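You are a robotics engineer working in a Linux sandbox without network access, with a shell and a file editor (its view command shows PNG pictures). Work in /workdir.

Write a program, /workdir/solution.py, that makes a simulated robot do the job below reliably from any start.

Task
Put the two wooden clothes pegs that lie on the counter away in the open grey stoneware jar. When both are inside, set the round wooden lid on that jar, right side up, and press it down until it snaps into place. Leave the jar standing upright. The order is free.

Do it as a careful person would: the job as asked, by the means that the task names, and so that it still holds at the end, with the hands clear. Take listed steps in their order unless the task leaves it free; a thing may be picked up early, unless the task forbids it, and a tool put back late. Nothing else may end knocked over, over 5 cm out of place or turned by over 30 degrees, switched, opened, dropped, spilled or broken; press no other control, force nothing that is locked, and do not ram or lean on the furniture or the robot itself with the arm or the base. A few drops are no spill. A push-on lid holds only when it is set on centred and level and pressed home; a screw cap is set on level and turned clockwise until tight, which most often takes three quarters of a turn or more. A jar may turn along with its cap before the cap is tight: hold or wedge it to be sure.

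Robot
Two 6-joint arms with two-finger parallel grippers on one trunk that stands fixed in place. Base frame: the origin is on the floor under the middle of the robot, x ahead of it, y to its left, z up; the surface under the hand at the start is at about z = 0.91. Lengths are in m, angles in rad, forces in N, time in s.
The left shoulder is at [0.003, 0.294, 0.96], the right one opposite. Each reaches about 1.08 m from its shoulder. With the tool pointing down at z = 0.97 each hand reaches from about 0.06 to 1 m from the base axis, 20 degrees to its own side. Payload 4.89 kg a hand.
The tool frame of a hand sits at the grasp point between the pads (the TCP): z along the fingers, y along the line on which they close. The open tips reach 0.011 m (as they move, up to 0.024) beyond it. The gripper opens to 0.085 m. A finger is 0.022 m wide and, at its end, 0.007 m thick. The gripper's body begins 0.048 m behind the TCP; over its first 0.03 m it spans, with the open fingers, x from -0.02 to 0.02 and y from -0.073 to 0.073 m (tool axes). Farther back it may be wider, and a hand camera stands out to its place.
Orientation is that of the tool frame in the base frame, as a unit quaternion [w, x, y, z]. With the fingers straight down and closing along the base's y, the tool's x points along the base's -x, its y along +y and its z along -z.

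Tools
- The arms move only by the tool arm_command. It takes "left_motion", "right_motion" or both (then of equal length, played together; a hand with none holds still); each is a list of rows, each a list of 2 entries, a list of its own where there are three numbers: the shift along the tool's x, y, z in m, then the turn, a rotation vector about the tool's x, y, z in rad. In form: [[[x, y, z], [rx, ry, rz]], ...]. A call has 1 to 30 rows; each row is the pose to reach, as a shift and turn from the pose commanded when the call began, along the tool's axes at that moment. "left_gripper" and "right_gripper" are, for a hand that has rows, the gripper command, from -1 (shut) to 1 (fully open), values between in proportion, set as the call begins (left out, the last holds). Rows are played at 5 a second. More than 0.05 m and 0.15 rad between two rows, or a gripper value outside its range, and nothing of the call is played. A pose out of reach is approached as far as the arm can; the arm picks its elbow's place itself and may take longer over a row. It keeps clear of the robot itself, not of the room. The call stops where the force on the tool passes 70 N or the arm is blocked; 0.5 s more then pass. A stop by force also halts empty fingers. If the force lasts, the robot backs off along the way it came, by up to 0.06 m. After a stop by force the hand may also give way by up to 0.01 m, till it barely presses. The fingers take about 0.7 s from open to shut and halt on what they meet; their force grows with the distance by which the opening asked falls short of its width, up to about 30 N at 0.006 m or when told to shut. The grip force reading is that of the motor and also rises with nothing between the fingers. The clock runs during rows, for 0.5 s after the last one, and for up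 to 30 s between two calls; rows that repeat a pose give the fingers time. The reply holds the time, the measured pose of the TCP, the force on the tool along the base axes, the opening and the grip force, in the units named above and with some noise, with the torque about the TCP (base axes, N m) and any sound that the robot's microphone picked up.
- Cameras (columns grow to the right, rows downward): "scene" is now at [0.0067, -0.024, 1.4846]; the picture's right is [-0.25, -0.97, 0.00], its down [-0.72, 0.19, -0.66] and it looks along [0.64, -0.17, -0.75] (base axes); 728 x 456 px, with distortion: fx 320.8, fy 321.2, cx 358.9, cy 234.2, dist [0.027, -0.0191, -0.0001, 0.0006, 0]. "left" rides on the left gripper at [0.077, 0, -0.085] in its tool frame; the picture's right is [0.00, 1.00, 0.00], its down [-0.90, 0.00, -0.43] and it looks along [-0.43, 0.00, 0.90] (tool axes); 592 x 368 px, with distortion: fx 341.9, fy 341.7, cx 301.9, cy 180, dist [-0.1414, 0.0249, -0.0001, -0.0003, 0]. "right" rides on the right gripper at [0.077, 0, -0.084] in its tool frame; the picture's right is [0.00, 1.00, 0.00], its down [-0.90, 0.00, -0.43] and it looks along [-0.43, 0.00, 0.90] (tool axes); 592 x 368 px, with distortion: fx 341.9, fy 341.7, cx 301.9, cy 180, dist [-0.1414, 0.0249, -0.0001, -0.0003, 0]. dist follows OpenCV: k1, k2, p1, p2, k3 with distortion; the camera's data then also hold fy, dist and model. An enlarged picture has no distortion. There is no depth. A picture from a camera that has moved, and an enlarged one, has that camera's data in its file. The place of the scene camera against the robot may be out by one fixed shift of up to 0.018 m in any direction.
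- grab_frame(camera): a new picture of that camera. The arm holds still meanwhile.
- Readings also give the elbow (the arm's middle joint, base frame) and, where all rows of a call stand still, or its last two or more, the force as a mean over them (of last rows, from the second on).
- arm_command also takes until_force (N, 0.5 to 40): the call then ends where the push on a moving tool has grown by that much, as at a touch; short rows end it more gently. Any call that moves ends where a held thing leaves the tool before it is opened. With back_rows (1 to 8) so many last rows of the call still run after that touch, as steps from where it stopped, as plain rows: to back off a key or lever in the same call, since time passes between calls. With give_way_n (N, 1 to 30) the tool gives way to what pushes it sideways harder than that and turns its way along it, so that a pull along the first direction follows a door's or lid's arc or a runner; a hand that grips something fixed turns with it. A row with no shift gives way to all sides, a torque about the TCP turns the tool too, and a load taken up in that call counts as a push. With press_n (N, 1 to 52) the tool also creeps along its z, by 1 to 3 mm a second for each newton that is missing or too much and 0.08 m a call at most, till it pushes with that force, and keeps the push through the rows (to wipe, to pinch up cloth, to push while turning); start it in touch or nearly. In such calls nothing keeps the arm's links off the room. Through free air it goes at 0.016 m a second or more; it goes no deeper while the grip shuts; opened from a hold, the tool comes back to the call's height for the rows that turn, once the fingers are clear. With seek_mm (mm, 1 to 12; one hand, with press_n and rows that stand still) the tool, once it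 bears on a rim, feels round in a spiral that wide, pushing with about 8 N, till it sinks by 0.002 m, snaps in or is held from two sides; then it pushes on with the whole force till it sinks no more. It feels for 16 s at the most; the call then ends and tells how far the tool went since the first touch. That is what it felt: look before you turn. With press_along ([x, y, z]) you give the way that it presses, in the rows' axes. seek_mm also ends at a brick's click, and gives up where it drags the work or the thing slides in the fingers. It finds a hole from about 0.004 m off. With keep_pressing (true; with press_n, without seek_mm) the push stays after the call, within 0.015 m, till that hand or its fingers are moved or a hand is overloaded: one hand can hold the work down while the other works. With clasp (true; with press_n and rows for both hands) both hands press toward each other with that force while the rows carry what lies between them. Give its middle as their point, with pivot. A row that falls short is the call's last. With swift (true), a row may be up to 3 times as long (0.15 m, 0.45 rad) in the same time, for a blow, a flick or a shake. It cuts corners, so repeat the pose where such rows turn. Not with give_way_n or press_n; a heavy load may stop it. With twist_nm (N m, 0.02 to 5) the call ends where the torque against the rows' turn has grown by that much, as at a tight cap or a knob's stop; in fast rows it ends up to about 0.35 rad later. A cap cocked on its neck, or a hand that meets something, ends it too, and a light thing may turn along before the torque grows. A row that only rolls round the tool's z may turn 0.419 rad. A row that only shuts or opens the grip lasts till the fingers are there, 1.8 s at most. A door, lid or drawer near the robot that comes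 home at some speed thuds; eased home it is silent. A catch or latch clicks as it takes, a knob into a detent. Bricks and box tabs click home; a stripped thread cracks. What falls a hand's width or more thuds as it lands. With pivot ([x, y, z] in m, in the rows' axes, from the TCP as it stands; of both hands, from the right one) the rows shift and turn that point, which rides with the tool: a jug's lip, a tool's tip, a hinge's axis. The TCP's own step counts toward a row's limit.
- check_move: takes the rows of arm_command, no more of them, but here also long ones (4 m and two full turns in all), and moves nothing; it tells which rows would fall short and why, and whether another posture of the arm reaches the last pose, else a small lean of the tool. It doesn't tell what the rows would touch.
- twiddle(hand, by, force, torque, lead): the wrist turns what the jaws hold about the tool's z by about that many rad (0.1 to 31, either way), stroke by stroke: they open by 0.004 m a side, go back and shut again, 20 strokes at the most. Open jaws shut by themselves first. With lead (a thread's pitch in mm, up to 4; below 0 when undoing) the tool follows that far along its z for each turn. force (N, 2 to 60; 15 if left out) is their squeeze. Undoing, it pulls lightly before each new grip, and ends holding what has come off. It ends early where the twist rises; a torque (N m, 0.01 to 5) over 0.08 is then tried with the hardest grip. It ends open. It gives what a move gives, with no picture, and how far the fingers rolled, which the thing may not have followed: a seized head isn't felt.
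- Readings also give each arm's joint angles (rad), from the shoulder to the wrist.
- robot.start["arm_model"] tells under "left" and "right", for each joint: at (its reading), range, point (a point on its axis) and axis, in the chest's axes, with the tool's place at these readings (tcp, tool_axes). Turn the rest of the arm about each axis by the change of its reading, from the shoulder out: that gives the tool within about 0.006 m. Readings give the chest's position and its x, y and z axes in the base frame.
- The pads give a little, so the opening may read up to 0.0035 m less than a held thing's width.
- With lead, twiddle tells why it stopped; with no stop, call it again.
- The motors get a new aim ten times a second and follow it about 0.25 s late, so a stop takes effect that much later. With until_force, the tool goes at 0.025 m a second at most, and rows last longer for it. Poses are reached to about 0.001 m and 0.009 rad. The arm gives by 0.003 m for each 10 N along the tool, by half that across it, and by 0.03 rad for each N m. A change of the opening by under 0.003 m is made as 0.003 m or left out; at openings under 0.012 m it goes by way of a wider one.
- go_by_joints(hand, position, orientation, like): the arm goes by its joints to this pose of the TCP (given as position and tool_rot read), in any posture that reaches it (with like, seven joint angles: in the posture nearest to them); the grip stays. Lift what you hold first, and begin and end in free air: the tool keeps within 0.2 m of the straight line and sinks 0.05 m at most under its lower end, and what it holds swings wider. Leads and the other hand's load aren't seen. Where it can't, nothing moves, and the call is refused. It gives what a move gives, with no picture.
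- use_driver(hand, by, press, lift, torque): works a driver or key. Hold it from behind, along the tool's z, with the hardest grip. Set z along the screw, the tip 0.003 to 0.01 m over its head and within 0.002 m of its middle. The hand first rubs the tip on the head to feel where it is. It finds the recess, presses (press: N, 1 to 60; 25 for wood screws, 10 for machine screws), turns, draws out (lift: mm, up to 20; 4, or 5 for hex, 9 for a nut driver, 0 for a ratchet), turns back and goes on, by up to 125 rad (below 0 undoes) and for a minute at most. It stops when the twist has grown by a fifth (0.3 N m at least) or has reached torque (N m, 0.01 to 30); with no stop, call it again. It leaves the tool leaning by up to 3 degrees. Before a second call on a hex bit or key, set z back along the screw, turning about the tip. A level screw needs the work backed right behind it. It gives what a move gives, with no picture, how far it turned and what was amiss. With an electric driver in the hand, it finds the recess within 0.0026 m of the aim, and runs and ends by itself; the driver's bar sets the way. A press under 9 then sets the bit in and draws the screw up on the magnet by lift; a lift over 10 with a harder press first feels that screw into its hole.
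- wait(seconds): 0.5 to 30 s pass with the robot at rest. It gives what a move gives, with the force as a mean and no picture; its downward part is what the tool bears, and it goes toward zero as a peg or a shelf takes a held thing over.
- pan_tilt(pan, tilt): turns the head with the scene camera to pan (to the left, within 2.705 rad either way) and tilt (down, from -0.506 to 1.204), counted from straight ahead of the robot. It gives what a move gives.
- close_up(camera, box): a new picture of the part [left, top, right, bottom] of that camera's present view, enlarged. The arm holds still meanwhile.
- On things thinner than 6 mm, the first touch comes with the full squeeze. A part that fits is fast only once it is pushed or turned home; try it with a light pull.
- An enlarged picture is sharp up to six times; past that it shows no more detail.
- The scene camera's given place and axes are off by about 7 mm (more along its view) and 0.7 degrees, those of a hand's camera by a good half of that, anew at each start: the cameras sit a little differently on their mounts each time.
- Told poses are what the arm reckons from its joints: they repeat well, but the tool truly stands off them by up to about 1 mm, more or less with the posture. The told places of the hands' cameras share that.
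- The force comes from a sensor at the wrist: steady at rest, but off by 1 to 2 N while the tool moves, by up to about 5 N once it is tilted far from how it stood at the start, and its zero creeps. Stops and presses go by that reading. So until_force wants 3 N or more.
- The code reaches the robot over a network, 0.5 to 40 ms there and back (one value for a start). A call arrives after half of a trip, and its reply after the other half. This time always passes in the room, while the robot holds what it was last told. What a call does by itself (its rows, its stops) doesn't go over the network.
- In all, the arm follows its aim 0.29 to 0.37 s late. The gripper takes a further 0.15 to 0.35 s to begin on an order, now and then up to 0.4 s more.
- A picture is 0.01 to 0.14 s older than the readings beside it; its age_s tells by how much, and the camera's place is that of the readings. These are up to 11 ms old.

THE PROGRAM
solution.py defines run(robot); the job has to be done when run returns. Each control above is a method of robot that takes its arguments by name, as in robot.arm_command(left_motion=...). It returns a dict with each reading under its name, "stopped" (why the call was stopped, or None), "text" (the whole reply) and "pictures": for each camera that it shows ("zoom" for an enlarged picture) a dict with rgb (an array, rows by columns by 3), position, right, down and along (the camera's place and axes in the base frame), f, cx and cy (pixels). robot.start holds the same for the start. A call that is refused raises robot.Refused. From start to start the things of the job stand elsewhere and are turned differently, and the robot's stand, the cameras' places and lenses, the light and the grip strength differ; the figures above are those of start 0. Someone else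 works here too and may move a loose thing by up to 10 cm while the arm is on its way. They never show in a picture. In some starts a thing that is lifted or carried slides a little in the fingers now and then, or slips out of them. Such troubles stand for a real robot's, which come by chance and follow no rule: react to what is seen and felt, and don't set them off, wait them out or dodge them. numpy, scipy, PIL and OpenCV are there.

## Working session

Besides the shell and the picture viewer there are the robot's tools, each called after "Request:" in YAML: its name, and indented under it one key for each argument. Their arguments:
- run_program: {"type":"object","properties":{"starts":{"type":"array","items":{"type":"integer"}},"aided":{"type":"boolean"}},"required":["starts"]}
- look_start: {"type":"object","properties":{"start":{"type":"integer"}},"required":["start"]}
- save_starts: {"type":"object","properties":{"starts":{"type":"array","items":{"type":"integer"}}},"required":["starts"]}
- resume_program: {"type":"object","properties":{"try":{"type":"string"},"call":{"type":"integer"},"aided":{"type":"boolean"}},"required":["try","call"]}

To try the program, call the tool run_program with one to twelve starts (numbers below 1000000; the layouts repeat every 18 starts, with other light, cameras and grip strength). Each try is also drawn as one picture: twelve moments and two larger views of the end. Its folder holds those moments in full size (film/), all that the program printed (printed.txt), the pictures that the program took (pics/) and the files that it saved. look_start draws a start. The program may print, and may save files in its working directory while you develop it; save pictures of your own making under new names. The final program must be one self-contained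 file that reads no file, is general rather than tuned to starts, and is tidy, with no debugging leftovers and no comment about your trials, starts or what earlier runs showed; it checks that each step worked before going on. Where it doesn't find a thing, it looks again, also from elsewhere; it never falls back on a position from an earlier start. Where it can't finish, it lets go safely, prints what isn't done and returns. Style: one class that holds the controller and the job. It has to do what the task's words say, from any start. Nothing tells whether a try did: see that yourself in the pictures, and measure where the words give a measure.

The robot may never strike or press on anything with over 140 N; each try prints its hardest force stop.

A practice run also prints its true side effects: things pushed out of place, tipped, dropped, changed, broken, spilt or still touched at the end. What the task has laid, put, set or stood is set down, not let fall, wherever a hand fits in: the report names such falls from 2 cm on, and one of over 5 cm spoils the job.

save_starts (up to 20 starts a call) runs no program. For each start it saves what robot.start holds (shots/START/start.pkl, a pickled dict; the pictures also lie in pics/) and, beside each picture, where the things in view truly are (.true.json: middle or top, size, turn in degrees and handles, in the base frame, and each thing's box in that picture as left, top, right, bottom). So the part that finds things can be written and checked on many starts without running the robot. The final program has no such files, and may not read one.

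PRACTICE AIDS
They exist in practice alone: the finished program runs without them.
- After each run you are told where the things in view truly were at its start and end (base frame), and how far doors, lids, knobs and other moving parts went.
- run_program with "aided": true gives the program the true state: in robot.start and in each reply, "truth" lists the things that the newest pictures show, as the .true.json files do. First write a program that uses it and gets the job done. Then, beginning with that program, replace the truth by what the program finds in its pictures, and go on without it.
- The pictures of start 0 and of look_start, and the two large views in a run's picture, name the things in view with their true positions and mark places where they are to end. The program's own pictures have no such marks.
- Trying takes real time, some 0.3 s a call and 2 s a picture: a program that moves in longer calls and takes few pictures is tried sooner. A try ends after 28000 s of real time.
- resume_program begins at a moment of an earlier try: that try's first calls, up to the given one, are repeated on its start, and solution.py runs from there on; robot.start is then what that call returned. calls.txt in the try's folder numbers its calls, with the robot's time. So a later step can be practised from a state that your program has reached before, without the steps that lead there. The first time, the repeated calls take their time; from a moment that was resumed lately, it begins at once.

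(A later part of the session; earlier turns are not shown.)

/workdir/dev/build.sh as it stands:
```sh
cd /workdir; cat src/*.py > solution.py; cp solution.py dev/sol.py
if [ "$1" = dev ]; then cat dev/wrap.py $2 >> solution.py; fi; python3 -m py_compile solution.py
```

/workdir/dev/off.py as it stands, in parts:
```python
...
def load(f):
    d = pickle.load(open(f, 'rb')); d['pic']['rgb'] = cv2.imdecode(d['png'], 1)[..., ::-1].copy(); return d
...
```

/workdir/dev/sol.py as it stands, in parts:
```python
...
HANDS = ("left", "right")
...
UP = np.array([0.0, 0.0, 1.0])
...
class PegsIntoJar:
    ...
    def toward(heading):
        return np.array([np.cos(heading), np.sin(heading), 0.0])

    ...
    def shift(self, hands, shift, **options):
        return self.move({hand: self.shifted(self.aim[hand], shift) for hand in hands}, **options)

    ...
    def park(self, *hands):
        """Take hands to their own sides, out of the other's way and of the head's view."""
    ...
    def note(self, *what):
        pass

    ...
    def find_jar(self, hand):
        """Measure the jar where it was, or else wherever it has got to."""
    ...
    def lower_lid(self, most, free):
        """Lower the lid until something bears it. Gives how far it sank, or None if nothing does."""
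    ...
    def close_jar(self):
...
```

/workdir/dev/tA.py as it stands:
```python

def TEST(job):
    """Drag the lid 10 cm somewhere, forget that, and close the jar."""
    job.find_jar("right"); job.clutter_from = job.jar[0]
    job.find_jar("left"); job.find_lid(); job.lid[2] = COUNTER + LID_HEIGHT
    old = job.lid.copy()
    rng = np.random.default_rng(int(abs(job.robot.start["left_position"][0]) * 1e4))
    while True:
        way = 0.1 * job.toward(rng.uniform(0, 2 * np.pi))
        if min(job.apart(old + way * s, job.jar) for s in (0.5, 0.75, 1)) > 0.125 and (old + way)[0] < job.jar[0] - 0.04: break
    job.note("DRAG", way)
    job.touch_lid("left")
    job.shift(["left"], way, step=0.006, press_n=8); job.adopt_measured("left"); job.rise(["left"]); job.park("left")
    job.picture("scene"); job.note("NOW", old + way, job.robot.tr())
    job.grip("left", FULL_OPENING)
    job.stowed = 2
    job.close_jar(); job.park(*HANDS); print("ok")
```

Request:
run_program:
  starts: [2,3,4,6]
  aided: true

```text
start 2: the program ran to its end; ended at 211 s after 164 calls; force stops 0; side effects: none; picture: runs/019_start2/film.png
truly, at the start (base frame, m): clothes peg middle [0.338, -0.27, 0.915], turned -112.0 degrees; clothes peg middle [0.302, -0.118, 0.915], turned -60.0 degrees; stoneware jar middle [0.594, 0.02, 0.971], turned 91.0 degrees; lid middle [0.46, 0.15, 0.924], turned -90.0 degrees; clothes peg leg middle [0.311, -0.118, 0.915], turned to -0.0 degrees (shut 0.0, open 16.0); clothes peg leg middle [0.343, -0.277, 0.915], turned to -0.0 degrees (shut 0.0, open 16.0)
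truly, at the end (base frame, m): clothes peg middle [0.338, -0.27, 0.915], turned -112.0 degrees; clothes peg middle [0.302, -0.118, 0.915], turned -60.0 degrees; stoneware jar middle [0.531, -0.028, 0.971], turned 89.0 degrees; clothes peg leg middle [0.343, -0.277, 0.915], turned to -0.0 degrees (shut 0.0, open 16.0); lid middle [0.531, -0.028, 1.036], turned -89.0 degrees; clothes peg leg middle [0.311, -0.118, 0.915], turned to -0.0 degrees (shut 0.0, open 16.0); radish seed dish middle [0.68, -0.34, 0.933], turned -90.0 degrees; kitchen scale tare button middle [0.568, -0.571, 0.929], slid to -0.0 (shut 0.0, open 0.002)
truly, parts that move: clothes peg leg turns from 0 (shut) to 16 (open) degrees: -0 at the start, -0 to -0 on the way, -0 at the end; clothes peg leg turns from 0 (shut) to 16 (open) degrees: -0 at the start, -0 to -0 on the way, -0 at the end; clothes peg leg turns from 0 (shut) to 16 (open) degrees: -0 at the start, -0 to -0 on the way, -0 at the end; windmill rotor turns from -1e+06 (shut) to 1e+06 (open) degrees: -0 at the start, -0 to -0 on the way, -0 at the end; seed cupboard drawer slides from 0 (shut) to 475 (open) mm: 0 at the start, 0 to 0 on the way, 0 at the end; kitchen scale tare button slides from 0 (shut) to 2 (open) mm: -0 at the start, -0 to -0 on the way, -0 at the end
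ok

start 3: the program ran to its end; ended at 172 s after 135 calls; force stops 0; side effects: none; picture: runs/019_start3/film.png
truly, at the start (base frame, m): clothes peg middle [0.298, -0.362, 0.915], turned -47.0 degrees; clothes peg middle [0.289, -0.225, 0.915], turned 56.0 degrees; stoneware jar middle [0.558, -0.006, 0.971], turned 100.0 degrees; lid middle [0.46, 0.15, 0.924], turned -90.0 degrees; clothes peg leg middle [0.307, -0.36, 0.915], turned to -0.0 degrees (shut 0.0, open 16.0); radish seed dish middle [0.68, -0.34, 0.933], turned -90.0 degrees; rag middle [0.668, 0.232, 0.915], its own corners [[0.525, 0.309, 0.911], [0.624, 0.095, 0.911], [0.775, 0.139, 0.924], [0.586, 0.281, 0.914]], 61% lying open; clothes peg leg middle [0.285, -0.217, 0.915], turned to -0.0 degrees (shut 0.0, open 16.0); radish seed pouch middle [0.77, 0.114, 0.973]; kitchen scale middle [0.65, -0.51, 0.919], turned -86.0 degrees; kitchen scale tare button middle [0.568, -0.571, 0.929], slid to -0.0 (shut 0.0, open 0.002); mesh lid middle [0.7, -0.1, 0.919], turned -90.0 degrees
truly, at the end (base frame, m): clothes peg middle [0.298, -0.362, 0.915], turned -47.0 degrees; clothes peg middle [0.289, -0.225, 0.915], turned 56.0 degrees; stoneware jar middle [0.56, -0.011, 0.971], turned 97.0 degrees; clothes peg leg middle [0.307, -0.36, 0.915], turned to -0.0 degrees (shut 0.0, open 16.0); clothes peg leg middle [0.285, -0.217, 0.915], turned to -0.0 degrees (shut 0.0, open 16.0); lid middle [0.56, -0.011, 1.036], turned -87.0 degrees; radish seed dish middle [0.68, -0.34, 0.933], turned -90.0 degrees; kitchen scale tare button middle [0.568, -0.571, 0.929], slid to -0.0 (shut 0.0, open 0.002)
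truly, parts that move: clothes peg leg turns from 0 (shut) to 16 (open) degrees: -0 at the start, -0 to -0 on the way, -0 at the end; clothes peg leg turns from 0 (shut) to 16 (open) degrees: -0 at the start, -0 to -0 on the way, -0 at the end; kitchen scale tare button slides from 0 (shut) to 2 (open) mm: -0 at the start, -0 to -0 on the way, -0 at the end; clothes peg leg turns from 0 (shut) to 16 (open) degrees: -0 at the start, -0 to -0 on the way, -0 at the end; seed cupboard drawer slides from 0 (shut) to 475 (open) mm: 0 at the start, 0 to 0 on the way, 0 at the end
ok

start 4: the program ran to its end; ended at 167 s after 128 calls; force stops 0; side effects: none; picture: runs/019_start4/film.png
truly, at the start (base frame, m): clothes peg middle [0.456, -0.43, 0.915], turned -102.0 degrees; clothes peg middle [0.308, -0.231, 0.915], turned -74.0 degrees; stoneware jar middle [0.621, -0.069, 0.971], turned 151.0 degrees; lid middle [0.51, 0.15, 0.924], turned -90.0 degrees; clothes peg leg middle [0.317, -0.233, 0.915], turned to -0.0 degrees (shut 0.0, open 16.0)
truly, at the end (base frame, m): clothes peg middle [0.456, -0.43, 0.915], turned -102.0 degrees; clothes peg middle [0.308, -0.231, 0.915], turned -74.0 degrees; stoneware jar middle [0.623, -0.075, 0.971], turned 149.0 degrees; clothes peg leg middle [0.463, -0.436, 0.915], turned to -0.0 degrees (shut 0.0, open 16.0); clothes peg leg middle [0.317, -0.233, 0.915], turned to -0.0 degrees (shut 0.0, open 16.0); lid middle [0.623, -0.075, 1.036], turned -89.0 degrees
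truly, parts that move: clothes peg leg turns from 0 (shut) to 16 (open) degrees: -0 at the start, -0 to -0 on the way, -0 at the end; clothes peg leg turns from 0 (shut) to 16 (open) degrees: -0 at the start, -0 to -0 on the way, -0 at the end; clothes peg leg turns from 0 (shut) to 16 (open) degrees: -0 at the start, -0 to -0 on the way, -0 at the end; seed cupboard drawer slides from 0 (shut) to 475 (open) mm: 0 at the start, 0 to 0 on the way, 0 at the end; right crockery cupboard door turns from 0 (shut) to 108 (open) degrees: 0 at the start, 0 to 0 on the way, 0 at the end
ok

start 6: the program ran to its end; ended at 165 s after 131 calls; force stops 0; side effects: none; picture: runs/019_start6/film.png
truly, at the start (base frame, m): clothes peg middle [0.36, -0.109, 0.915], turned -60.0 degrees; clothes peg middle [0.257, -0.216, 0.915], turned -114.0 degrees; stoneware jar middle [0.558, -0.018, 0.971], turned 31.0 degrees; clothes peg leg middle [0.369, -0.109, 0.915], turned to -0.0 degrees (shut 0.0, open 16.0); lid middle [0.46, 0.15, 0.924], turned -90.0 degrees; clothes peg leg middle [0.262, -0.223, 0.915], turned to -0.0 degrees (shut 0.0, open 16.0); radish seed dish middle [0.68, -0.34, 0.933], turned -90.0 degrees; mesh lid middle [0.7, -0.1, 0.919], turned -90.0 degrees
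truly, at the end (base frame, m): clothes peg middle [0.36, -0.109, 0.915], turned -60.0 degrees; clothes peg middle [0.257, -0.216, 0.915], turned -114.0 degrees; stoneware jar middle [0.559, -0.026, 0.971], turned 31.0 degrees; clothes peg leg middle [0.262, -0.223, 0.915], turned to -0.0 degrees (shut 0.0, open 16.0); lid middle [0.559, -0.026, 1.036], turned -90.0 degrees; clothes peg leg middle [0.369, -0.109, 0.915], turned to -0.0 degrees (shut 0.0, open 16.0); radish seed dish middle [0.68, -0.34, 0.933], turned -90.0 degrees; kitchen scale tare button middle [0.568, -0.571, 0.929], slid to -0.0 (shut 0.0, open 0.002)
truly, parts that move: clothes peg leg turns from 0 (shut) to 16 (open) degrees: -0 at the start, -0 to -0 on the way, -0 at the end; clothes peg leg turns from 0 (shut) to 16 (open) degrees: -0 at the start, -0 to -0 on the way, -0 at the end; clothes peg leg turns from 0 (shut) to 16 (open) degrees: -0 at the start, -0 to -0 on the way, -0 at the end; seed cupboard drawer slides from 0 (shut) to 475 (open) mm: 0 at the start, 0 to 0 on the way, 0 at the end; kitchen scale tare button slides from 0 (shut) to 2 (open) mm: -0 at the start, -0 to -0 on the way, -0 at the end
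ok
```

```bash
cd /workdir && python3 dev/odd.py 019; grep -h -E "DRAG|NOW" runs/019_*/log.txt | sed 's/peg \[[^|]*| //g' | cut -c1-170; sed 's/peg \[[^|]*| //g' runs/019_start2/log.txt | cut -c1-220
```

```text
2 sank 0.4 sank 2.0 JARMOVED79@144 touch 1.9 pressed 0.9
3 sank 2.5 touch 2.2 pressed 0.7
4 sank 1.1 touch 1.3 pressed 0.6
6 sank 1.0 touch 1.3 pressed 0.3
[41 50s]   # DRAG [-0.0538  0.0843  0.    ]
[50 64s]   # NOW [0.4059 0.235  0.9375] jar [0.594, 0.02, 0.971] y91 t0 | lid [0.407, 0.233, 0.924] y-90 t0
[41 46s]   # DRAG [-0.0572  0.082   0.    ]
[50 60s]   # NOW [0.4017 0.2326 0.9375] jar [0.558, -0.006, 0.971] y100 t0 | lid [0.404, 0.231, 0.924] y-90 t0
[37 46s]   # DRAG [-0.0457 -0.0889  0.    ]
[46 61s]   # NOW [0.4643 0.0605 0.9375] jar [0.621, -0.069, 0.971] y151 t0 | lid [0.465, 0.061, 0.924] y-90 t0
[41 46s]   # DRAG [0.0298 0.0955 0.    ]
[50 60s]   # NOW [0.4902 0.2438 0.9375] jar [0.558, -0.018, 0.971] y31 t0 | lid [0.49, 0.244, 0.924] y-90 t0
[10 9s] see_jar -> (array([0.5893, 0.0228, 1.032 ]), 0.05580146751268448)
[14 14s] see_jar -> (array([0.5966, 0.0244, 1.032 ]), 0.05574182256019528)
[19 23s] see_jar -> (array([0.5962, 0.0152, 1.032 ]), 0.05574781687091485)
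[19 23s]   # calibration right [ 0.5937  0.0199 -0.0053 -0.0002 -0.0006] 3 0.0002
[19 23s] find_jar right -> None jar [0.5937 0.0199 1.032 ] lid None TRUE jar [0.594, 0.02, 0.971] y91 t0 | lid [0.46, 0.15, 0.924] y-90 t0
[25 30s] see_jar -> (array([0.5913, 0.0213, 1.032 ]), 0.054383212608630556)
[29 35s] see_jar -> (array([0.5932, 0.0171, 1.032 ]), 0.054366072608798124)
[34 43s] see_jar -> (array([0.5968, 0.0223, 1.032 ]), 0.05437536644026112)
[34 43s]   # calibration left [ 0.5944  0.0202 -0.0007 -0.0025 -0.005 ] 3 0.0001
[34 43s] find_jar left -> None jar [0.5944 0.0202 1.032 ] lid None TRUE jar [0.594, 0.02, 0.971] y91 t0 | lid [0.46, 0.15, 0.924] y-90 t0
[41 50s] see_lid -> [0.4597 0.1507 0.9393]
[41 50s] find_lid -> None jar [0.5944 0.0202 1.032 ] lid [0.4597 0.1507 0.9393] TRUE jar [0.594, 0.02, 0.971] y91 t0 | lid [0.46, 0.15, 0.924] y-90 t0
[41 50s]   # DRAG [-0.0538  0.0843  0.    ]
[45 56s]    ! stopped in row 4 (left hand): the force on the tool changed by as much as w  0.0304 0.0853
[50 64s]   # NOW [0.4059 0.235  0.9375] jar [0.594, 0.02, 0.971] y91 t0 | lid [0.407, 0.233, 0.924] y-90 t0
[55 70s] see_jar -> (array([0.594 , 0.0201, 1.032 ]), 0.055538104937214124)
[55 70s] count_stowed -> 0.0000
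[55 70s] find_jar left -> None jar [0.594  0.0201 1.032 ] lid [0.4597 0.1507 0.9375] TRUE jar [0.594, 0.02, 0.971] y91 t0 | lid [0.407, 0.233, 0.924] y-90 t0
[59 73s] see_lid -> None
[67 80s] see_lid -> [0.4068 0.2339 0.939 ]
[67 80s] find_lid -> None jar [0.594  0.0201 1.032 ] lid [0.4068 0.2339 0.939 ] TRUE jar [0.594, 0.02, 0.971] y91 t0 | lid [0.407, 0.233, 0.924] y-90 t0
[74 94s] flank_lid -> 0.0000
[75 94s] glance -> False
[77 94s] see_lid -> [0.4076 0.2347 0.9398]
[80 103s] see_lid -> [0.4075 0.2347 0.9379]
[87 112s] clasp_lid -> True jar [0.594  0.0201 1.032 ] lid [0.4075 0.2347 0.9375] TRUE jar [0.594, 0.02, 0.971] y91 t0 | lid [0.407, 0.235, 0.924] y-91 t0
[94 121s] see_jar -> (array([0.5962, 0.0192, 1.032 ]), 0.055170136753132114)
[95 121s] see_jar -> (array([0.5973, 0.0199, 1.032 ]), 0.05519776909513228)
[107 137s]   # dipped 0.0110 11.8000
[111 144s]   # levelled 0 8.5000 11.8500
[113 147s]   # sank 0.0004 0.0170 11.9000
[117 150s] see_jar -> None
[118 150s] see_jar -> (array([ 0.5317, -0.0218,  1.032 ]), 0.055382612994981845)
[120 152s] see_jar -> (array([ 0.5325, -0.0219,  1.032 ]), 0.05513720976256884)
[121 152s] see_jar -> (array([ 0.5339, -0.0213,  1.032 ]), 0.055527211234886784)
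[137 174s]   # dipped 0.0153 12.8000
[141 181s]   # levelled 0 0.8000 11.4500
[144 185s]   # sank 0.0020 0.0254 11.4000
[144 185s] set_lid_on -> True jar [ 0.5312 -0.0285  1.032 ] lid [ 0.5312 -0.0285  1.0495] TRUE jar [0.531, -0.028, 0.971] y89 t0 | lid [0.531, -0.028, 1.038] y-90 t1
[153 194s] see_lid -> [ 0.5304 -0.0276  1.0518]
[153 194s] find_lid -> None jar [ 0.5312 -0.0285  1.032 ] lid [ 0.5304 -0.0276  1.0518] TRUE jar [0.531, -0.028, 0.971] y89 t0 | lid [0.531, -0.028, 1.037] y-89 t0
[159 203s]    ! stopped in row 4 (right hand): the force on the tool changed by as much as  snap 0.0848 0.0295
[159 203s]   # touch 0.0019
[160 205s]   # pressed 0.0009 True
[162 208s] press_lid -> True jar [ 0.5312 -0.0285  1.032 ] lid [ 0.5304 -0.0276  1.0518] TRUE jar [0.531, -0.028, 0.971] y89 t0 | lid [0.531, -0.028, 1.036] y-89 t0
[164 211s] cpu 2.2736
```

```bash
cd /workdir && ls src && ls runs | tail -3 && cat > /tmp/t2.py <<'E'
import sys; sys.path.insert(0,'/workdir/dev')
from off import *
C=pickle.load(open('/workdir/runs/019_start2/calls.pkl','rb'))
for n,r in C:
    if 88<=n<=122:
        t=[x['centre'] for x in r.get('truth',[]) if x['name']=='stoneware jar']
        print(n, r['clock'], np.array(r['left_position']), np.array(r['right_position']), np.array(r['left_wrist_force']), np.array(r['right_wrist_force']), t)
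E
python3 /tmp/t2.py
```

```text
0head.py
1motion.py
2plan.py
3vision.py
4pegs.py
5lid.py
019_start3
019_start4
019_start6Traceback (most recent call last):
  File "/tmp/t2.py", line 6, in <module>
    t=[x['centre'] for x in r.get('truth',[]) if x['name']=='stoneware jar']
       ~^^^^^^^^^^
KeyError: 'centre'
```

View /workdir/runs/019_start2/film.png

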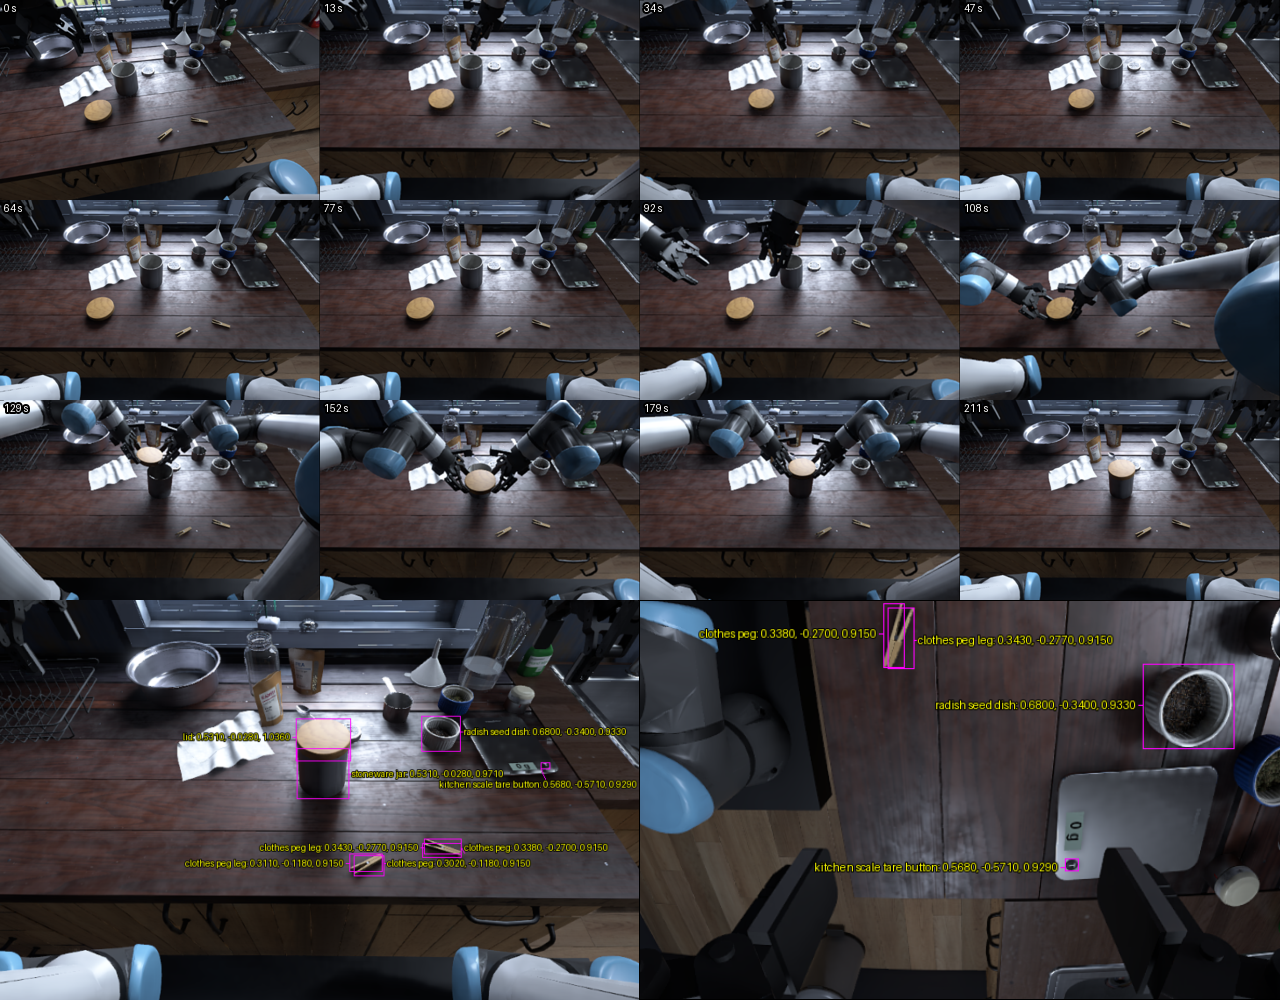

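```bash
cd /workdir && sed -i "s/if x\['name'\]=='stoneware jar'/if x['name']=='stoneware jar' and 'centre' in x/; s/88<=n<=122/92<=n<=116/" /tmp/t2.py && python3 /tmp/t2.py; ls runs/019_start2/film
```

```text
92 119.2 [0.465  0.1431 1.0683] [0.4651 0.0411 1.0695] [-0.4 12.5 -1.8] [ -2.5 -13.1  -0.2] [[0.594, 0.02, 0.971]]
93 120.7 [0.4934 0.0707 1.0678] [ 0.4936 -0.0311  1.0701] [-0.3 11.4 -0.7] [ -3.  -12.6  -0.2] [[0.594, 0.02, 0.971]]
96 122.1 [0.5441 0.0712 1.0677] [ 0.544  -0.0304  1.0704] [-0.8 10.7 -0.7] [ -2.1 -12.5  -1. ] [[0.541, -0.014, 0.971]]
97 123.4 [0.5947 0.071  1.0679] [ 0.5948 -0.0303  1.0709] [ 1.4 10.2 -1.3] [ -4.4 -12.1  -1. ] [[0.531, -0.022, 0.971]]
98 125.4 [0.5948 0.0734 1.0718] [ 0.5949 -0.0275  1.0627] [ 1.9 11.1  0.2] [ -3.4 -12.4  -2.2] [[0.531, -0.022, 0.971]]
99 126.7 [0.5948 0.0739 1.0707] [ 0.5952 -0.0276  1.0609] [ 1.7 10.2  0.3] [ -3.3 -11.7  -2.1] [[0.531, -0.022, 0.971]]
100 128.0 [0.5947 0.074  1.0687] [ 0.595  -0.0273  1.0591] [ 1.8 10.5  0.9] [ -3.7 -12.   -2.1] [[0.531, -0.022, 0.971]]
101 129.3 [0.5948 0.0738 1.0674] [ 0.595  -0.0273  1.0579] [1.8 9.7 0.8] [ -4.4 -11.6  -2.1] [[0.531, -0.022, 0.971]]
102 130.6 [0.5945 0.0738 1.0654] [ 0.5947 -0.0275  1.0561] [0.3 9.3 0.7] [ -2.9 -11.4  -1.5] [[0.531, -0.022, 0.971]]
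103 131.8 [0.5946 0.0736 1.0645] [ 0.5946 -0.0275  1.0554] [1.2 9.6 0.7] [ -3.8 -11.8  -1.7] [[0.531, -0.022, 0.971]]
104 133.1 [0.5947 0.0737 1.0628] [ 0.595  -0.0275  1.0532] [1.2 9.9 0.8] [ -3.  -11.1  -2.2] [[0.531, -0.022, 0.971]]
105 134.4 [0.5947 0.0739 1.0615] [ 0.5946 -0.0273  1.052 ] [0.2 9.8 0.3] [ -2.2 -11.2  -1.4] [[0.531, -0.022, 0.971]]
106 135.7 [0.5944 0.0742 1.0598] [ 0.5947 -0.0272  1.0518] [ 0.7 10.8  0.7] [ -3.6 -11.    1.7] [[0.531, -0.022, 0.971]]
107 136.9 [0.5945 0.0738 1.0607] [ 0.5948 -0.0274  1.0519] [ 1.   9.9 -0.4] [ -3.6 -11.6   0. ] [[0.531, -0.022, 0.971]]
108 139.4 [0.5944 0.0621 1.0623] [ 0.595  -0.0391  1.0528] [ 1.7 12.6  0.1] [ -3.4 -13.1  -2.5] [[0.531, -0.022, 0.971]]
109 141.1 [0.5946 0.0631 1.0585] [ 0.5949 -0.0385  1.0528] [ 0.6 11.   0.6] [ -2.7 -12.7  -2.2] [[0.531, -0.022, 0.971]]
110 142.8 [0.5945 0.0641 1.0539] [ 0.5946 -0.0375  1.0522] [-0.3 11.6 -1. ] [ -2.4 -13.6  -1. ] [[0.531, -0.022, 0.971]]
111 144.4 [0.5946 0.0646 1.0519] [ 0.5945 -0.0371  1.0537] [0.4 9.2 4.6] [ -2.2 -12.4   1.9] [[0.531, -0.022, 0.971]]
112 145.7 [0.5947 0.0644 1.0516] [ 0.5946 -0.037   1.0528] [0.1 8.5 5.4] [ -2.1 -12.9   3.6] [[0.531, -0.022, 0.971]]
113 147.0 [0.5947 0.0646 1.0514] [ 0.5947 -0.0369  1.0535] [-0.4  9.7  0.1] [ -3.  -12.   -0.3] [[0.531, -0.022, 0.971]]
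114 147.9 [0.595  0.0647 1.0679] [ 0.5948 -0.0369  1.0705] [ 0.4 10.4 -1.3] [ -2.4 -11.8  -1.7] [[0.531, -0.022, 0.971]]
115 149.2 [0.5442 0.0678 1.068 ] [ 0.5442 -0.0338  1.0703] [ 0.3 11.3 -0.7] [ -1.6 -13.1  -0.6] [[0.531, -0.022, 0.971]]
116 150.4 [0.4941 0.0713 1.0682] [ 0.4938 -0.0309  1.0702] [-0.3 10.7 -1.3] [ -2.2 -13.2  -0.4] [[0.531, -0.022, 0.971]]
00_0s.png
01_13s.png
02_34s.png
03_47s.png
04_64s.png
05_77s.png
06_92s.png
07_108s.png
08_129s.png
09_152s.png
10_179s.png
11_211s.png
```

```bash
cd /workdir && python3 dev/odd.py 015; python3 dev/odd.py 016; python3 dev/odd.py 017
```

```text
1 
2 lay_peg_handy@86 sank 1.3 sank 5.5 touch 1.6 pressed 1.1
3 sank 2.3 touch 1.9 pressed 1.2
4 sank 2.2 touch 1.5 pressed 0.9
1 lay_peg_handy@73
10 SLIP@41 lay_peg_handy@42 SLIP@98 no:take_peg@98 sank 0.5 touch 1.3 pressed 0.6
5 SLIP@77 lay_peg_handy@78 no:take_peg@100 lay_peg_handy@100 sank 3.1 touch 2.3 pressed 0.4 SLIP@222
6 no:take_peg@74 lay_peg_handy@74 lay_peg_handy@107 sank 1.8 touch 1.5 pressed 0.2
7 SLIP@41 thud@41 no:hang_peg_into_jar@41 no:take_peg@99 no:take_peg@129 lay_peg_handy@163 sank 3.6 touch 1.6 thud@275 pressed 0.3
8 SLIP@42 thud@42 no:hang_peg_into_jar@42 no:take_peg@112 lay_peg_handy@149 sank 1.8 touch 1.8 thud@261 pressed 0.7
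9 no:take_peg@38 lay_peg_handy@102 sank 2.4 touch 1.9 pressed 0.6
1 lay_peg_handy@40 no:take_peg@58 lay_peg_handy@84 wT0.98 wT1.96 sank 0.3 touch 0.6 pressed 0.1
11 wT1.04 wT2.15 sank 3.0 touch 2.0 pressed 0.4 SLIP@176
12 no:take_peg@42 lay_peg_handy@43 wT1.08 lay_peg_handy@108 wT1.84 sank 0.6 touch 2.0 pressed 1.1
13 wT0.94 wT1.23 sank 1.0 touch 1.8 pressed 1.1
14 wT0.94 lay_peg_handy@86 wT1.83 sank 3.2 touch 2.0 pressed 0.5
15 lay_peg_handy@44 wT0.85 wT1.70 sank 0.9 touch 1.7 pressed 1.3
16 SLIP@41 no:hang_peg_into_jar@41 wF0.00 left@86 wT1.05 no:hang_peg_into_jar@123 thud@125 wF1.03 left@149 wT1.97 sank 4.0 touch 2.5 pressed 0.9
17 lay_peg_handy@47 wT0.88 wT1.92 sank 3.0 touch 1.4 pressed 0.6
```

```bash
cd /workdir
cat > dev/tB.py <<'E'

def TEST(job):
    """Leave the lid askew on the rim the first time, and see if the jar gets closed all the same."""
    job.find_jar("right"); job.clutter_from = job.jar[0]
    rng = np.random.default_rng(int(abs(job.robot.start["left_position"][0]) * 1e4))
    def askew():
        del job.ease_plug_in
        off = rng.uniform(0.002, 0.008) * job.toward(rng.uniform(0, 2 * np.pi))
        job.note("OFF", off)
        job.shift(HANDS, off - UP * 0.011, step=0.003, dwell=2)
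        job.lower_lid(0.01, job.load())
        return True
    job.ease_plug_in = askew
    job.stowed = 2
    job.close_jar(); job.park(*HANDS); print("ok")
E
sh dev/build.sh dev dev/tB.py
```

```text
(no output)
```

Request:
run_program:
  starts: [3,4,5]
  aided: true

```text
start 3: the program ran to its end; ended at 203 s after 151 calls; force stops 0; side effects: none; picture: runs/020_start3/film.png
truly, at the start (base frame, m): clothes peg middle [0.298, -0.362, 0.915], turned -47.0 degrees; clothes peg middle [0.289, -0.225, 0.915], turned 56.0 degrees; stoneware jar middle [0.558, -0.006, 0.971], turned 100.0 degrees; lid middle [0.46, 0.15, 0.924], turned -90.0 degrees; clothes peg leg middle [0.307, -0.36, 0.915], turned to -0.0 degrees (shut 0.0, open 16.0); radish seed dish middle [0.68, -0.34, 0.933], turned -90.0 degrees; rag middle [0.668, 0.232, 0.915], its own corners [[0.525, 0.309, 0.911], [0.624, 0.095, 0.911], [0.775, 0.139, 0.924], [0.586, 0.281, 0.914]], 61% lying open; clothes peg leg middle [0.285, -0.217, 0.915], turned to -0.0 degrees (shut 0.0, open 16.0); radish seed pouch middle [0.77, 0.114, 0.973]; kitchen scale middle [0.65, -0.51, 0.919], turned -86.0 degrees; kitchen scale tare button middle [0.568, -0.571, 0.929], slid to -0.0 (shut 0.0, open 0.002); mesh lid middle [0.7, -0.1, 0.919], turned -90.0 degrees
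truly, at the end (base frame, m): clothes peg middle [0.298, -0.362, 0.915], turned -47.0 degrees; clothes peg middle [0.289, -0.225, 0.915], turned 56.0 degrees; stoneware jar middle [0.561, -0.007, 0.971], turned 101.0 degrees; clothes peg leg middle [0.307, -0.36, 0.915], turned to -0.0 degrees (shut 0.0, open 16.0); clothes peg leg middle [0.285, -0.217, 0.915], turned to -0.0 degrees (shut 0.0, open 16.0); lid middle [0.561, -0.007, 1.036], turned -107.0 degrees; radish seed dish middle [0.68, -0.34, 0.933], turned -90.0 degrees; kitchen scale tare button middle [0.568, -0.571, 0.929], slid to -0.0 (shut 0.0, open 0.002)
truly, parts that move: clothes peg leg turns from 0 (shut) to 16 (open) degrees: -0 at the start, -0 to -0 on the way, -0 at the end; clothes peg leg turns from 0 (shut) to 16 (open) degrees: -0 at the start, -0 to -0 on the way, -0 at the end; kitchen scale tare button slides from 0 (shut) to 2 (open) mm: -0 at the start, -0 to -0 on the way, -0 at the end; clothes peg leg turns from 0 (shut) to 16 (open) degrees: -0 at the start, -0 to -0 on the way, -0 at the end; seed cupboard drawer slides from 0 (shut) to 475 (open) mm: 0 at the start, 0 to 0 on the way, 0 at the end
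ok

start 4: the program ran to its end; ended at 404 s after 285 calls; force stops 0; side effects: none; picture: runs/020_start4/film.png
truly, at the start (base frame, m): clothes peg middle [0.456, -0.43, 0.915], turned -102.0 degrees; clothes peg middle [0.308, -0.231, 0.915], turned -74.0 degrees; stoneware jar middle [0.621, -0.069, 0.971], turned 151.0 degrees; lid middle [0.51, 0.15, 0.924], turned -90.0 degrees; clothes peg leg middle [0.317, -0.233, 0.915], turned to -0.0 degrees (shut 0.0, open 16.0)
truly, at the end (base frame, m): clothes peg middle [0.456, -0.43, 0.915], turned -102.0 degrees; clothes peg middle [0.308, -0.231, 0.915], turned -74.0 degrees; stoneware jar middle [0.624, -0.078, 0.971], turned 138.0 degrees; clothes peg leg middle [0.463, -0.436, 0.915], turned to -0.0 degrees (shut 0.0, open 16.0); clothes peg leg middle [0.317, -0.233, 0.915], turned to -0.0 degrees (shut 0.0, open 16.0); lid middle [0.624, -0.078, 1.036], turned -128.0 degrees
truly, parts that move: clothes peg leg turns from 0 (shut) to 16 (open) degrees: -0 at the start, -0 to -0 on the way, -0 at the end; clothes peg leg turns from 0 (shut) to 16 (open) degrees: -0 at the start, -0 to -0 on the way, -0 at the end; clothes peg leg turns from 0 (shut) to 16 (open) degrees: -0 at the start, -0 to -0 on the way, -0 at the end; seed cupboard drawer slides from 0 (shut) to 475 (open) mm: 0 at the start, 0 to 0 on the way, 0 at the end
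ok

start 5: the program ran to its end; ended at 364 s after 259 calls; force stops 0; side effects: none; picture: runs/020_start5/film.png
truly, at the start (base frame, m): clothes peg middle [0.482, -0.072, 0.915], turned 76.0 degrees; clothes peg middle [0.355, -0.074, 0.915], turned 117.0 degrees; stoneware jar middle [0.588, 0.049, 0.971], turned 90.0 degrees; clothes peg leg middle [0.347, -0.074, 0.915], turned to -0.0 degrees (shut 0.0, open 16.0); lid middle [0.46, 0.2, 0.924], turned -90.0 degrees; clothes peg leg middle [0.475, -0.066, 0.915], turned to -0.0 degrees (shut 0.0, open 16.0); rag middle [0.668, 0.282, 0.915], its own corners [[0.525, 0.359, 0.911], [0.624, 0.145, 0.911], [0.775, 0.189, 0.924], [0.586, 0.331, 0.914]], 61% lying open; radish seed pouch middle [0.77, 0.164, 0.973]
truly, at the end (base frame, m): clothes peg middle [0.482, -0.072, 0.915], turned 76.0 degrees; clothes peg middle [0.355, -0.074, 0.915], turned 117.0 degrees; stoneware jar middle [0.593, 0.051, 0.971], turned 80.0 degrees; lid middle [0.593, 0.051, 1.036], turned -135.0 degrees; kitchen scale tare button middle [0.568, -0.521, 0.929], slid to -0.0 (shut 0.0, open 0.002); radish seed dish middle [0.68, -0.29, 0.933], turned -90.0 degrees; kitchen scale middle [0.65, -0.46, 0.919], turned -86.0 degrees; clothes peg leg middle [0.347, -0.074, 0.915], turned to -0.0 degrees (shut 0.0, open 16.0); rag middle [0.668, 0.282, 0.915], its own corners [[0.525, 0.359, 0.911], [0.624, 0.145, 0.911], [0.775, 0.189, 0.924], [0.586, 0.331, 0.914]], 61% lying open; clothes peg leg middle [0.475, -0.066, 0.915], turned to -0.0 degrees (shut 0.0, open 16.0)
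truly, parts that move: clothes peg leg turns from 0 (shut) to 16 (open) degrees: -0 at the start, -0 to -0 on the way, -0 at the end; clothes peg leg turns from 0 (shut) to 16 (open) degrees: -0 at the start, -0 to -0 on the way, -0 at the end; kitchen scale tare button slides from 0 (shut) to 2 (open) mm: -0 at the start, -0 to -0 on the way, -0 at the end; seed cupboard drawer slides from 0 (shut) to 475 (open) mm: 0 at the start, 0 to 0 on the way, 0 at the end
ok
```

```bash
cd /workdir; python3 dev/odd.py 020; for s in 3 4 5; do grep -h -E "OFF|find_lid|jog_lid|press_lid|flank" runs/020_start$s/log.txt | sed 's/peg \[[^|]*| //g; s/  */ /g' | cut -c1-200; echo; done
```

```text
3 touch 11.2 pressed 11.2 no:press_lid@94 jog_lid_in@107 touch 11.6 pressed 11.6 no:press_lid@121 jog_lid_in@134 touch 2.1 pressed 0.6
4 touch 11.7 pressed 11.7 no:press_lid@93 jog_lid_in@106 touch 13.1 pressed 13.1 no:press_lid@120 jog_lid_in@133 touch 11.2 pressed 11.2 no:press_lid@147 jog_lid_in@160 touch 9.5 pressed 9.5 no:press_lid@174 jog_lid_in@187 touch 10.2 pressed 10.2 no:press_lid@201 jog_lid_in@214 touch 10.1 pressed 10.1 no:press_lid@228 jog_lid_in@241 touch 8.8 pressed 8.8 no:press_lid@255 jog_lid_in@268 touch 1.9 pressed 0.8
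5 touch 12.4 pressed 12.4 no:press_lid@94 jog_lid_in@107 touch 10.9 pressed 10.9 no:press_lid@121 jog_lid_in@134 touch 10.9 pressed 10.9 no:press_lid@148 jog_lid_in@161 touch 11.1 pressed 11.1 no:press_lid@175 jog_lid_in@188 touch 10.7 pressed 10.7 no:press_lid@202 jog_lid_in@215 touch 12.4 pressed 12.4 no:press_lid@229 jog_lid_in@242 touch 2.5 pressed 0.9
[41 46s] find_lid -> None jar [ 0.5588 -0.0052 1.032 ] lid [0.4592 0.1507 0.9389] TRUE jar [0.558, -0.006, 0.971] y100 t0 | lid [0.46, 0.15, 0.924] y-90 t0
[48 60s] flank_lid -> -0.4363
[70 88s] # OFF [ 0.002 -0.0035 0. ]
[86 106s] find_lid -> None jar [ 0.5612 -0.009 1.032 ] lid [ 0.5601 -0.0071 1.0567] TRUE jar [0.558, -0.006, 0.971] y100 t0 | lid [0.56, -0.008, 1.044] y-92 t8
[94 118s] press_lid -> False jar [ 0.5612 -0.009 1.032 ] lid [ 0.5601 -0.0071 1.0567] TRUE jar [0.558, -0.006, 0.971] y100 t0 | lid [0.56, -0.008, 1.044] y-92 t8
[101 126s] flank_lid -> -0.0873
[107 141s] jog_lid_in -> None jar [ 0.5612 -0.009 1.032 ] lid [ 0.5601 -0.0071 1.0567] TRUE jar [0.559, -0.006, 0.971] y101 t0 | lid [0.561, -0.011, 1.044] y-100 t9
[113 146s] find_lid -> None jar [ 0.5612 -0.009 1.032 ] lid [ 0.5615 -0.0103 1.0579] TRUE jar [0.559, -0.006, 0.971] y101 t0 | lid [0.561, -0.011, 1.044] y-100 t9
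[121 157s] press_lid -> False jar [ 0.5612 -0.009 1.032 ] lid [ 0.5615 -0.0103 1.0579] TRUE jar [0.559, -0.006, 0.971] y101 t0 | lid [0.561, -0.011, 1.044] y-100 t7
[128 166s] flank_lid -> -0.0873
[134 180s] jog_lid_in -> None jar [ 0.5612 -0.009 1.032 ] lid [ 0.5615 -0.0103 1.0579] TRUE jar [0.561, -0.007, 0.971] y101 t0 | lid [0.562, -0.007, 1.037] y-107 t0
[140 185s] find_lid -> None jar [ 0.5612 -0.009 1.032 ] lid [ 0.5615 -0.0061 1.0521] TRUE jar [0.561, -0.007, 0.971] y101 t0 | lid [0.562, -0.007, 1.037] y-107 t0
[149 200s] press_lid -> True jar [ 0.5612 -0.009 1.032 ] lid [ 0.5615 -0.0061 1.0521] TRUE jar [0.561, -0.007, 0.971] y101 t0 | lid [0.561, -0.007, 1.036] y-107 t0

[37 50s] find_lid -> None jar [ 0.6219 -0.0694 1.032 ] lid [0.5102 0.1494 0.9391] TRUE jar [0.621, -0.069, 0.971] y151 t0 | lid [0.51, 0.15, 0.924] y-90 t0
[44 63s] flank_lid -> 0.0000
[69 94s] # OFF [-0.0016 -0.0058 0. ]
[85 112s] find_lid -> None jar [ 0.6205 -0.0759 1.032 ] lid [ 0.6199 -0.0744 1.0572] TRUE jar [0.621, -0.069, 0.971] y152 t0 | lid [0.62, -0.074, 1.045] y-90 t9
[93 124s] press_lid -> False jar [ 0.6205 -0.0759 1.032 ] lid [ 0.6199 -0.0744 1.0572] TRUE jar [0.621, -0.069, 0.971] y152 t0 | lid [0.62, -0.074, 1.045] y-90 t9
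[100 132s] flank_lid -> -0.0873
[106 146s] jog_lid_in -> None jar [ 0.6205 -0.0759 1.032 ] lid [ 0.6199 -0.0744 1.0572] TRUE jar [0.621, -0.069, 0.971] y151 t0 | lid [0.623, -0.078, 1.045] y-99 t13
[112 151s] find_lid -> None jar [ 0.6205 -0.0759 1.032 ] lid [ 0.6225 -0.0788 1.0565] TRUE jar [0.621, -0.069, 0.971] y151 t0 | lid [0.623, -0.078, 1.045] y-99 t13
[120 163s] press_lid -> False jar [ 0.6205 -0.0759 1.032 ] lid [ 0.6225 -0.0788 1.0565] TRUE jar [0.621, -0.069, 0.971] y151 t0 | lid [0.622, -0.074, 1.044] y-99 t9
[127 172s] flank_lid -> -0.0873
[133 185s] jog_lid_in -> None jar [ 0.6205 -0.0759 1.032 ] lid [ 0.6225 -0.0788 1.0565] TRUE jar [0.622, -0.07, 0.971] y149 t0 | lid [0.622, -0.076, 1.045] y-104 t8
[139 190s] find_lid -> None jar [ 0.6205 -0.0759 1.032 ] lid [ 0.6218 -0.077 1.0577] TRUE jar [0.622, -0.07, 0.971] y149 t0 | lid [0.622, -0.076, 1.045] y-104 t8
[147 202s] press_lid -> False jar [ 0.6205 -0.0759 1.032 ] lid [ 0.6218 -0.077 1.0577] TRUE jar [0.622, -0.07, 0.971] y149 t0 | lid [0.622, -0.076, 1.045] y-104 t8
[154 211s] flank_lid -> 0.0873
[160 225s] jog_lid_in -> None jar [ 0.6205 -0.0759 1.032 ] lid [ 0.6218 -0.077 1.0577] TRUE jar [0.622, -0.073, 0.971] y145 t0 | lid [0.622, -0.075, 1.043] y-112 t7
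[166 229s] find_lid -> None jar [ 0.6205 -0.0759 1.032 ] lid [ 0.6218 -0.0755 1.056 ] TRUE jar [0.622, -0.073, 0.971] y145 t0 | lid [0.622, -0.075, 1.043] y-112 t7
[174 242s] press_lid -> False jar [ 0.6205 -0.0759 1.032 ] lid [ 0.6218 -0.0755 1.056 ] TRUE jar [0.622, -0.073, 0.971] y145 t0 | lid [0.622, -0.075, 1.043] y-112 t7
[181 250s] flank_lid -> -0.0873
[187 264s] jog_lid_in -> None jar [ 0.6205 -0.0759 1.032 ] lid [ 0.6218 -0.0755 1.056 ] TRUE jar [0.622, -0.073, 0.971] y144 t0 | lid [0.622, -0.076, 1.043] y-113 t8
[193 268s] find_lid -> None jar [ 0.6205 -0.0759 1.032 ] lid [ 0.6212 -0.0771 1.0568] TRUE jar [0.622, -0.073, 0.971] y144 t0 | lid [0.622, -0.076, 1.043] y-113 t8
[201 280s] press_lid -> False jar [ 0.6205 -0.0759 1.032 ] lid [ 0.6212 -0.0771 1.0568] TRUE jar [0.622, -0.073, 0.971] y144 t0 | lid [0.622, -0.076, 1.043] y-113 t8
[208 289s] flank_lid -> -0.0873
[214 303s] jog_lid_in -> None jar [ 0.6205 -0.0759 1.032 ] lid [ 0.6212 -0.0771 1.0568] TRUE jar [0.622, -0.073, 0.971] y144 t0 | lid [0.622, -0.076, 1.043] y-117 t8
[220 308s] find_lid -> None jar [ 0.6205 -0.0759 1.032 ] lid [ 0.6215 -0.0766 1.0564] TRUE jar [0.622, -0.073, 0.971] y144 t0 | lid [0.622, -0.076, 1.043] y-117 t8
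[228 320s] press_lid -> False jar [ 0.6205 -0.0759 1.032 ] lid [ 0.6215 -0.0766 1.0564] TRUE jar [0.622, -0.073, 0.971] y144 t0 | lid [0.622, -0.076, 1.043] y-117 t8
[235 328s] flank_lid -> 0.0873
[241 342s] jog_lid_in -> None jar [ 0.6205 -0.0759 1.032 ] lid [ 0.6215 -0.0766 1.0564] TRUE jar [0.622, -0.074, 0.971] y142 t0 | lid [0.622, -0.075, 1.042] y-122 t7
[247 347s] find_lid -> None jar [ 0.6205 -0.0759 1.032 ] lid [ 0.6218 -0.0756 1.0556] TRUE jar [0.622, -0.074, 0.971] y142 t0 | lid [0.622, -0.075, 1.042] y-122 t7
[255 359s] press_lid -> False jar [ 0.6205 -0.0759 1.032 ] lid [ 0.6218 -0.0756 1.0556] TRUE jar [0.622, -0.074, 0.971] y142 t0 | lid [0.622, -0.075, 1.042] y-122 t7
[262 368s] flank_lid -> -0.0873
[268 382s] jog_lid_in -> None jar [ 0.6205 -0.0759 1.032 ] lid [ 0.6218 -0.0756 1.0556] TRUE jar [0.624, -0.078, 0.971] y138 t0 | lid [0.624, -0.078, 1.037] y-128 t0
[274 386s] find_lid -> None jar [ 0.6205 -0.0759 1.032 ] lid [ 0.6238 -0.0784 1.0522] TRUE jar [0.624, -0.078, 0.971] y138 t0 | lid [0.624, -0.078, 1.037] y-128 t0
[283 401s] press_lid -> True jar [ 0.6205 -0.0759 1.032 ] lid [ 0.6238 -0.0784 1.0522] TRUE jar [0.624, -0.078, 0.971] y138 t0 | lid [0.624, -0.078, 1.036] y-128 t0

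[41 47s] find_lid -> None jar [0.5882 0.0496 1.032 ] lid [0.4591 0.2004 0.9389] TRUE jar [0.588, 0.049, 0.971] y90 t0 | lid [0.46, 0.2, 0.924] y-90 t0
[47 56s] flank_lid -> -0.1745
[70 85s] # OFF [ 0.0048 -0.0011 0. ]
[86 103s] find_lid -> None jar [0.5934 0.0488 1.032 ] lid [0.5915 0.0489 1.0572] TRUE jar [0.588, 0.049, 0.971] y90 t0 | lid [0.591, 0.048, 1.044] y-90 t9
[94 115s] press_lid -> False jar [0.5934 0.0488 1.032 ] lid [0.5915 0.0489 1.0572] TRUE jar [0.588, 0.049, 0.971] y90 t0 | lid [0.591, 0.048, 1.044] y-90 t9
[101 124s] flank_lid -> 0.0873
[107 138s] jog_lid_in -> None jar [0.5934 0.0488 1.032 ] lid [0.5915 0.0489 1.0572] TRUE jar [0.588, 0.049, 0.971] y89 t0 | lid [0.595, 0.046, 1.045] y-97 t11
[113 144s] find_lid -> None jar [0.5934 0.0488 1.032 ] lid [0.5956 0.0468 1.0577] TRUE jar [0.588, 0.049, 0.971] y89 t0 | lid [0.595, 0.046, 1.045] y-97 t11
[121 156s] press_lid -> False jar [0.5934 0.0488 1.032 ] lid [0.5956 0.0468 1.0577] TRUE jar [0.588, 0.049, 0.971] y89 t0 | lid [0.593, 0.047, 1.044] y-97 t9
[128 165s] flank_lid -> 0.0873
[134 179s] jog_lid_in -> None jar [0.5934 0.0488 1.032 ] lid [0.5956 0.0468 1.0577] TRUE jar [0.587, 0.05, 0.971] y88 t0 | lid [0.595, 0.047, 1.045] y-101 t13
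[140 184s] find_lid -> None jar [0.5934 0.0488 1.032 ] lid [0.5951 0.0479 1.0562] TRUE jar [0.587, 0.05, 0.971] y88 t0 | lid [0.595, 0.047, 1.045] y-101 t13
[148 197s] press_lid -> False jar [0.5934 0.0488 1.032 ] lid [0.5951 0.0479 1.0562] TRUE jar [0.587, 0.05, 0.971] y88 t0 | lid [0.593, 0.048, 1.045] y-101 t10
[155 206s] flank_lid -> 0.0873
[161 220s] jog_lid_in -> None jar [0.5934 0.0488 1.032 ] lid [0.5951 0.0479 1.0562] TRUE jar [0.587, 0.05, 0.971] y88 t0 | lid [0.595, 0.048, 1.045] y-109 t13
[167 225s] find_lid -> None jar [0.5934 0.0488 1.032 ] lid [0.5956 0.0486 1.0571] TRUE jar [0.587, 0.05, 0.971] y88 t0 | lid [0.595, 0.048, 1.045] y-109 t13
[175 237s] press_lid -> False jar [0.5934 0.0488 1.032 ] lid [0.5956 0.0486 1.0571] TRUE jar [0.587, 0.05, 0.971] y88 t0 | lid [0.594, 0.049, 1.045] y-108 t10
[182 246s] flank_lid -> 0.0873
[188 260s] jog_lid_in -> None jar [0.5934 0.0488 1.032 ] lid [0.5956 0.0486 1.0571] TRUE jar [0.587, 0.05, 0.971] y88 t0 | lid [0.596, 0.046, 1.045] y-119 t11
[194 265s] find_lid -> None jar [0.5934 0.0488 1.032 ] lid [0.5959 0.0468 1.0575] TRUE jar [0.587, 0.05, 0.971] y88 t0 | lid [0.596, 0.046, 1.045] y-119 t11
[202 277s] press_lid -> False jar [0.5934 0.0488 1.032 ] lid [0.5959 0.0468 1.0575] TRUE jar [0.587, 0.05, 0.971] y88 t0 | lid [0.594, 0.047, 1.045] y-119 t11
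[209 286s] flank_lid -> 0.0873
[215 300s] jog_lid_in -> None jar [0.5934 0.0488 1.032 ] lid [0.5959 0.0468 1.0575] TRUE jar [0.59, 0.052, 0.971] y83 t0 | lid [0.595, 0.051, 1.045] y-126 t8
[221 306s] find_lid -> None jar [0.5934 0.0488 1.032 ] lid [0.5953 0.051 1.0577] TRUE jar [0.59, 0.052, 0.971] y83 t0 | lid [0.595, 0.051, 1.045] y-126 t8
[229 318s] press_lid -> False jar [0.5934 0.0488 1.032 ] lid [0.5953 0.051 1.0577] TRUE jar [0.59, 0.052, 0.971] y83 t0 | lid [0.596, 0.05, 1.045] y-126 t6
[236 327s] flank_lid -> -0.0873
[242 341s] jog_lid_in -> None jar [0.5934 0.0488 1.032 ] lid [0.5953 0.051 1.0577] TRUE jar [0.593, 0.051, 0.971] y80 t0 | lid [0.593, 0.051, 1.037] y-135 t0
[248 346s] find_lid -> None jar [0.5934 0.0488 1.032 ] lid [0.5928 0.0518 1.0514] TRUE jar [0.593, 0.051, 0.971] y80 t0 | lid [0.593, 0.051, 1.037] y-135 t0
[257 361s] press_lid -> True jar [0.5934 0.0488 1.032 ] lid [0.5928 0.0518 1.0514] TRUE jar [0.593, 0.051, 0.971] y80 t0 | lid [0.593, 0.051, 1.036] y-135 t0
```

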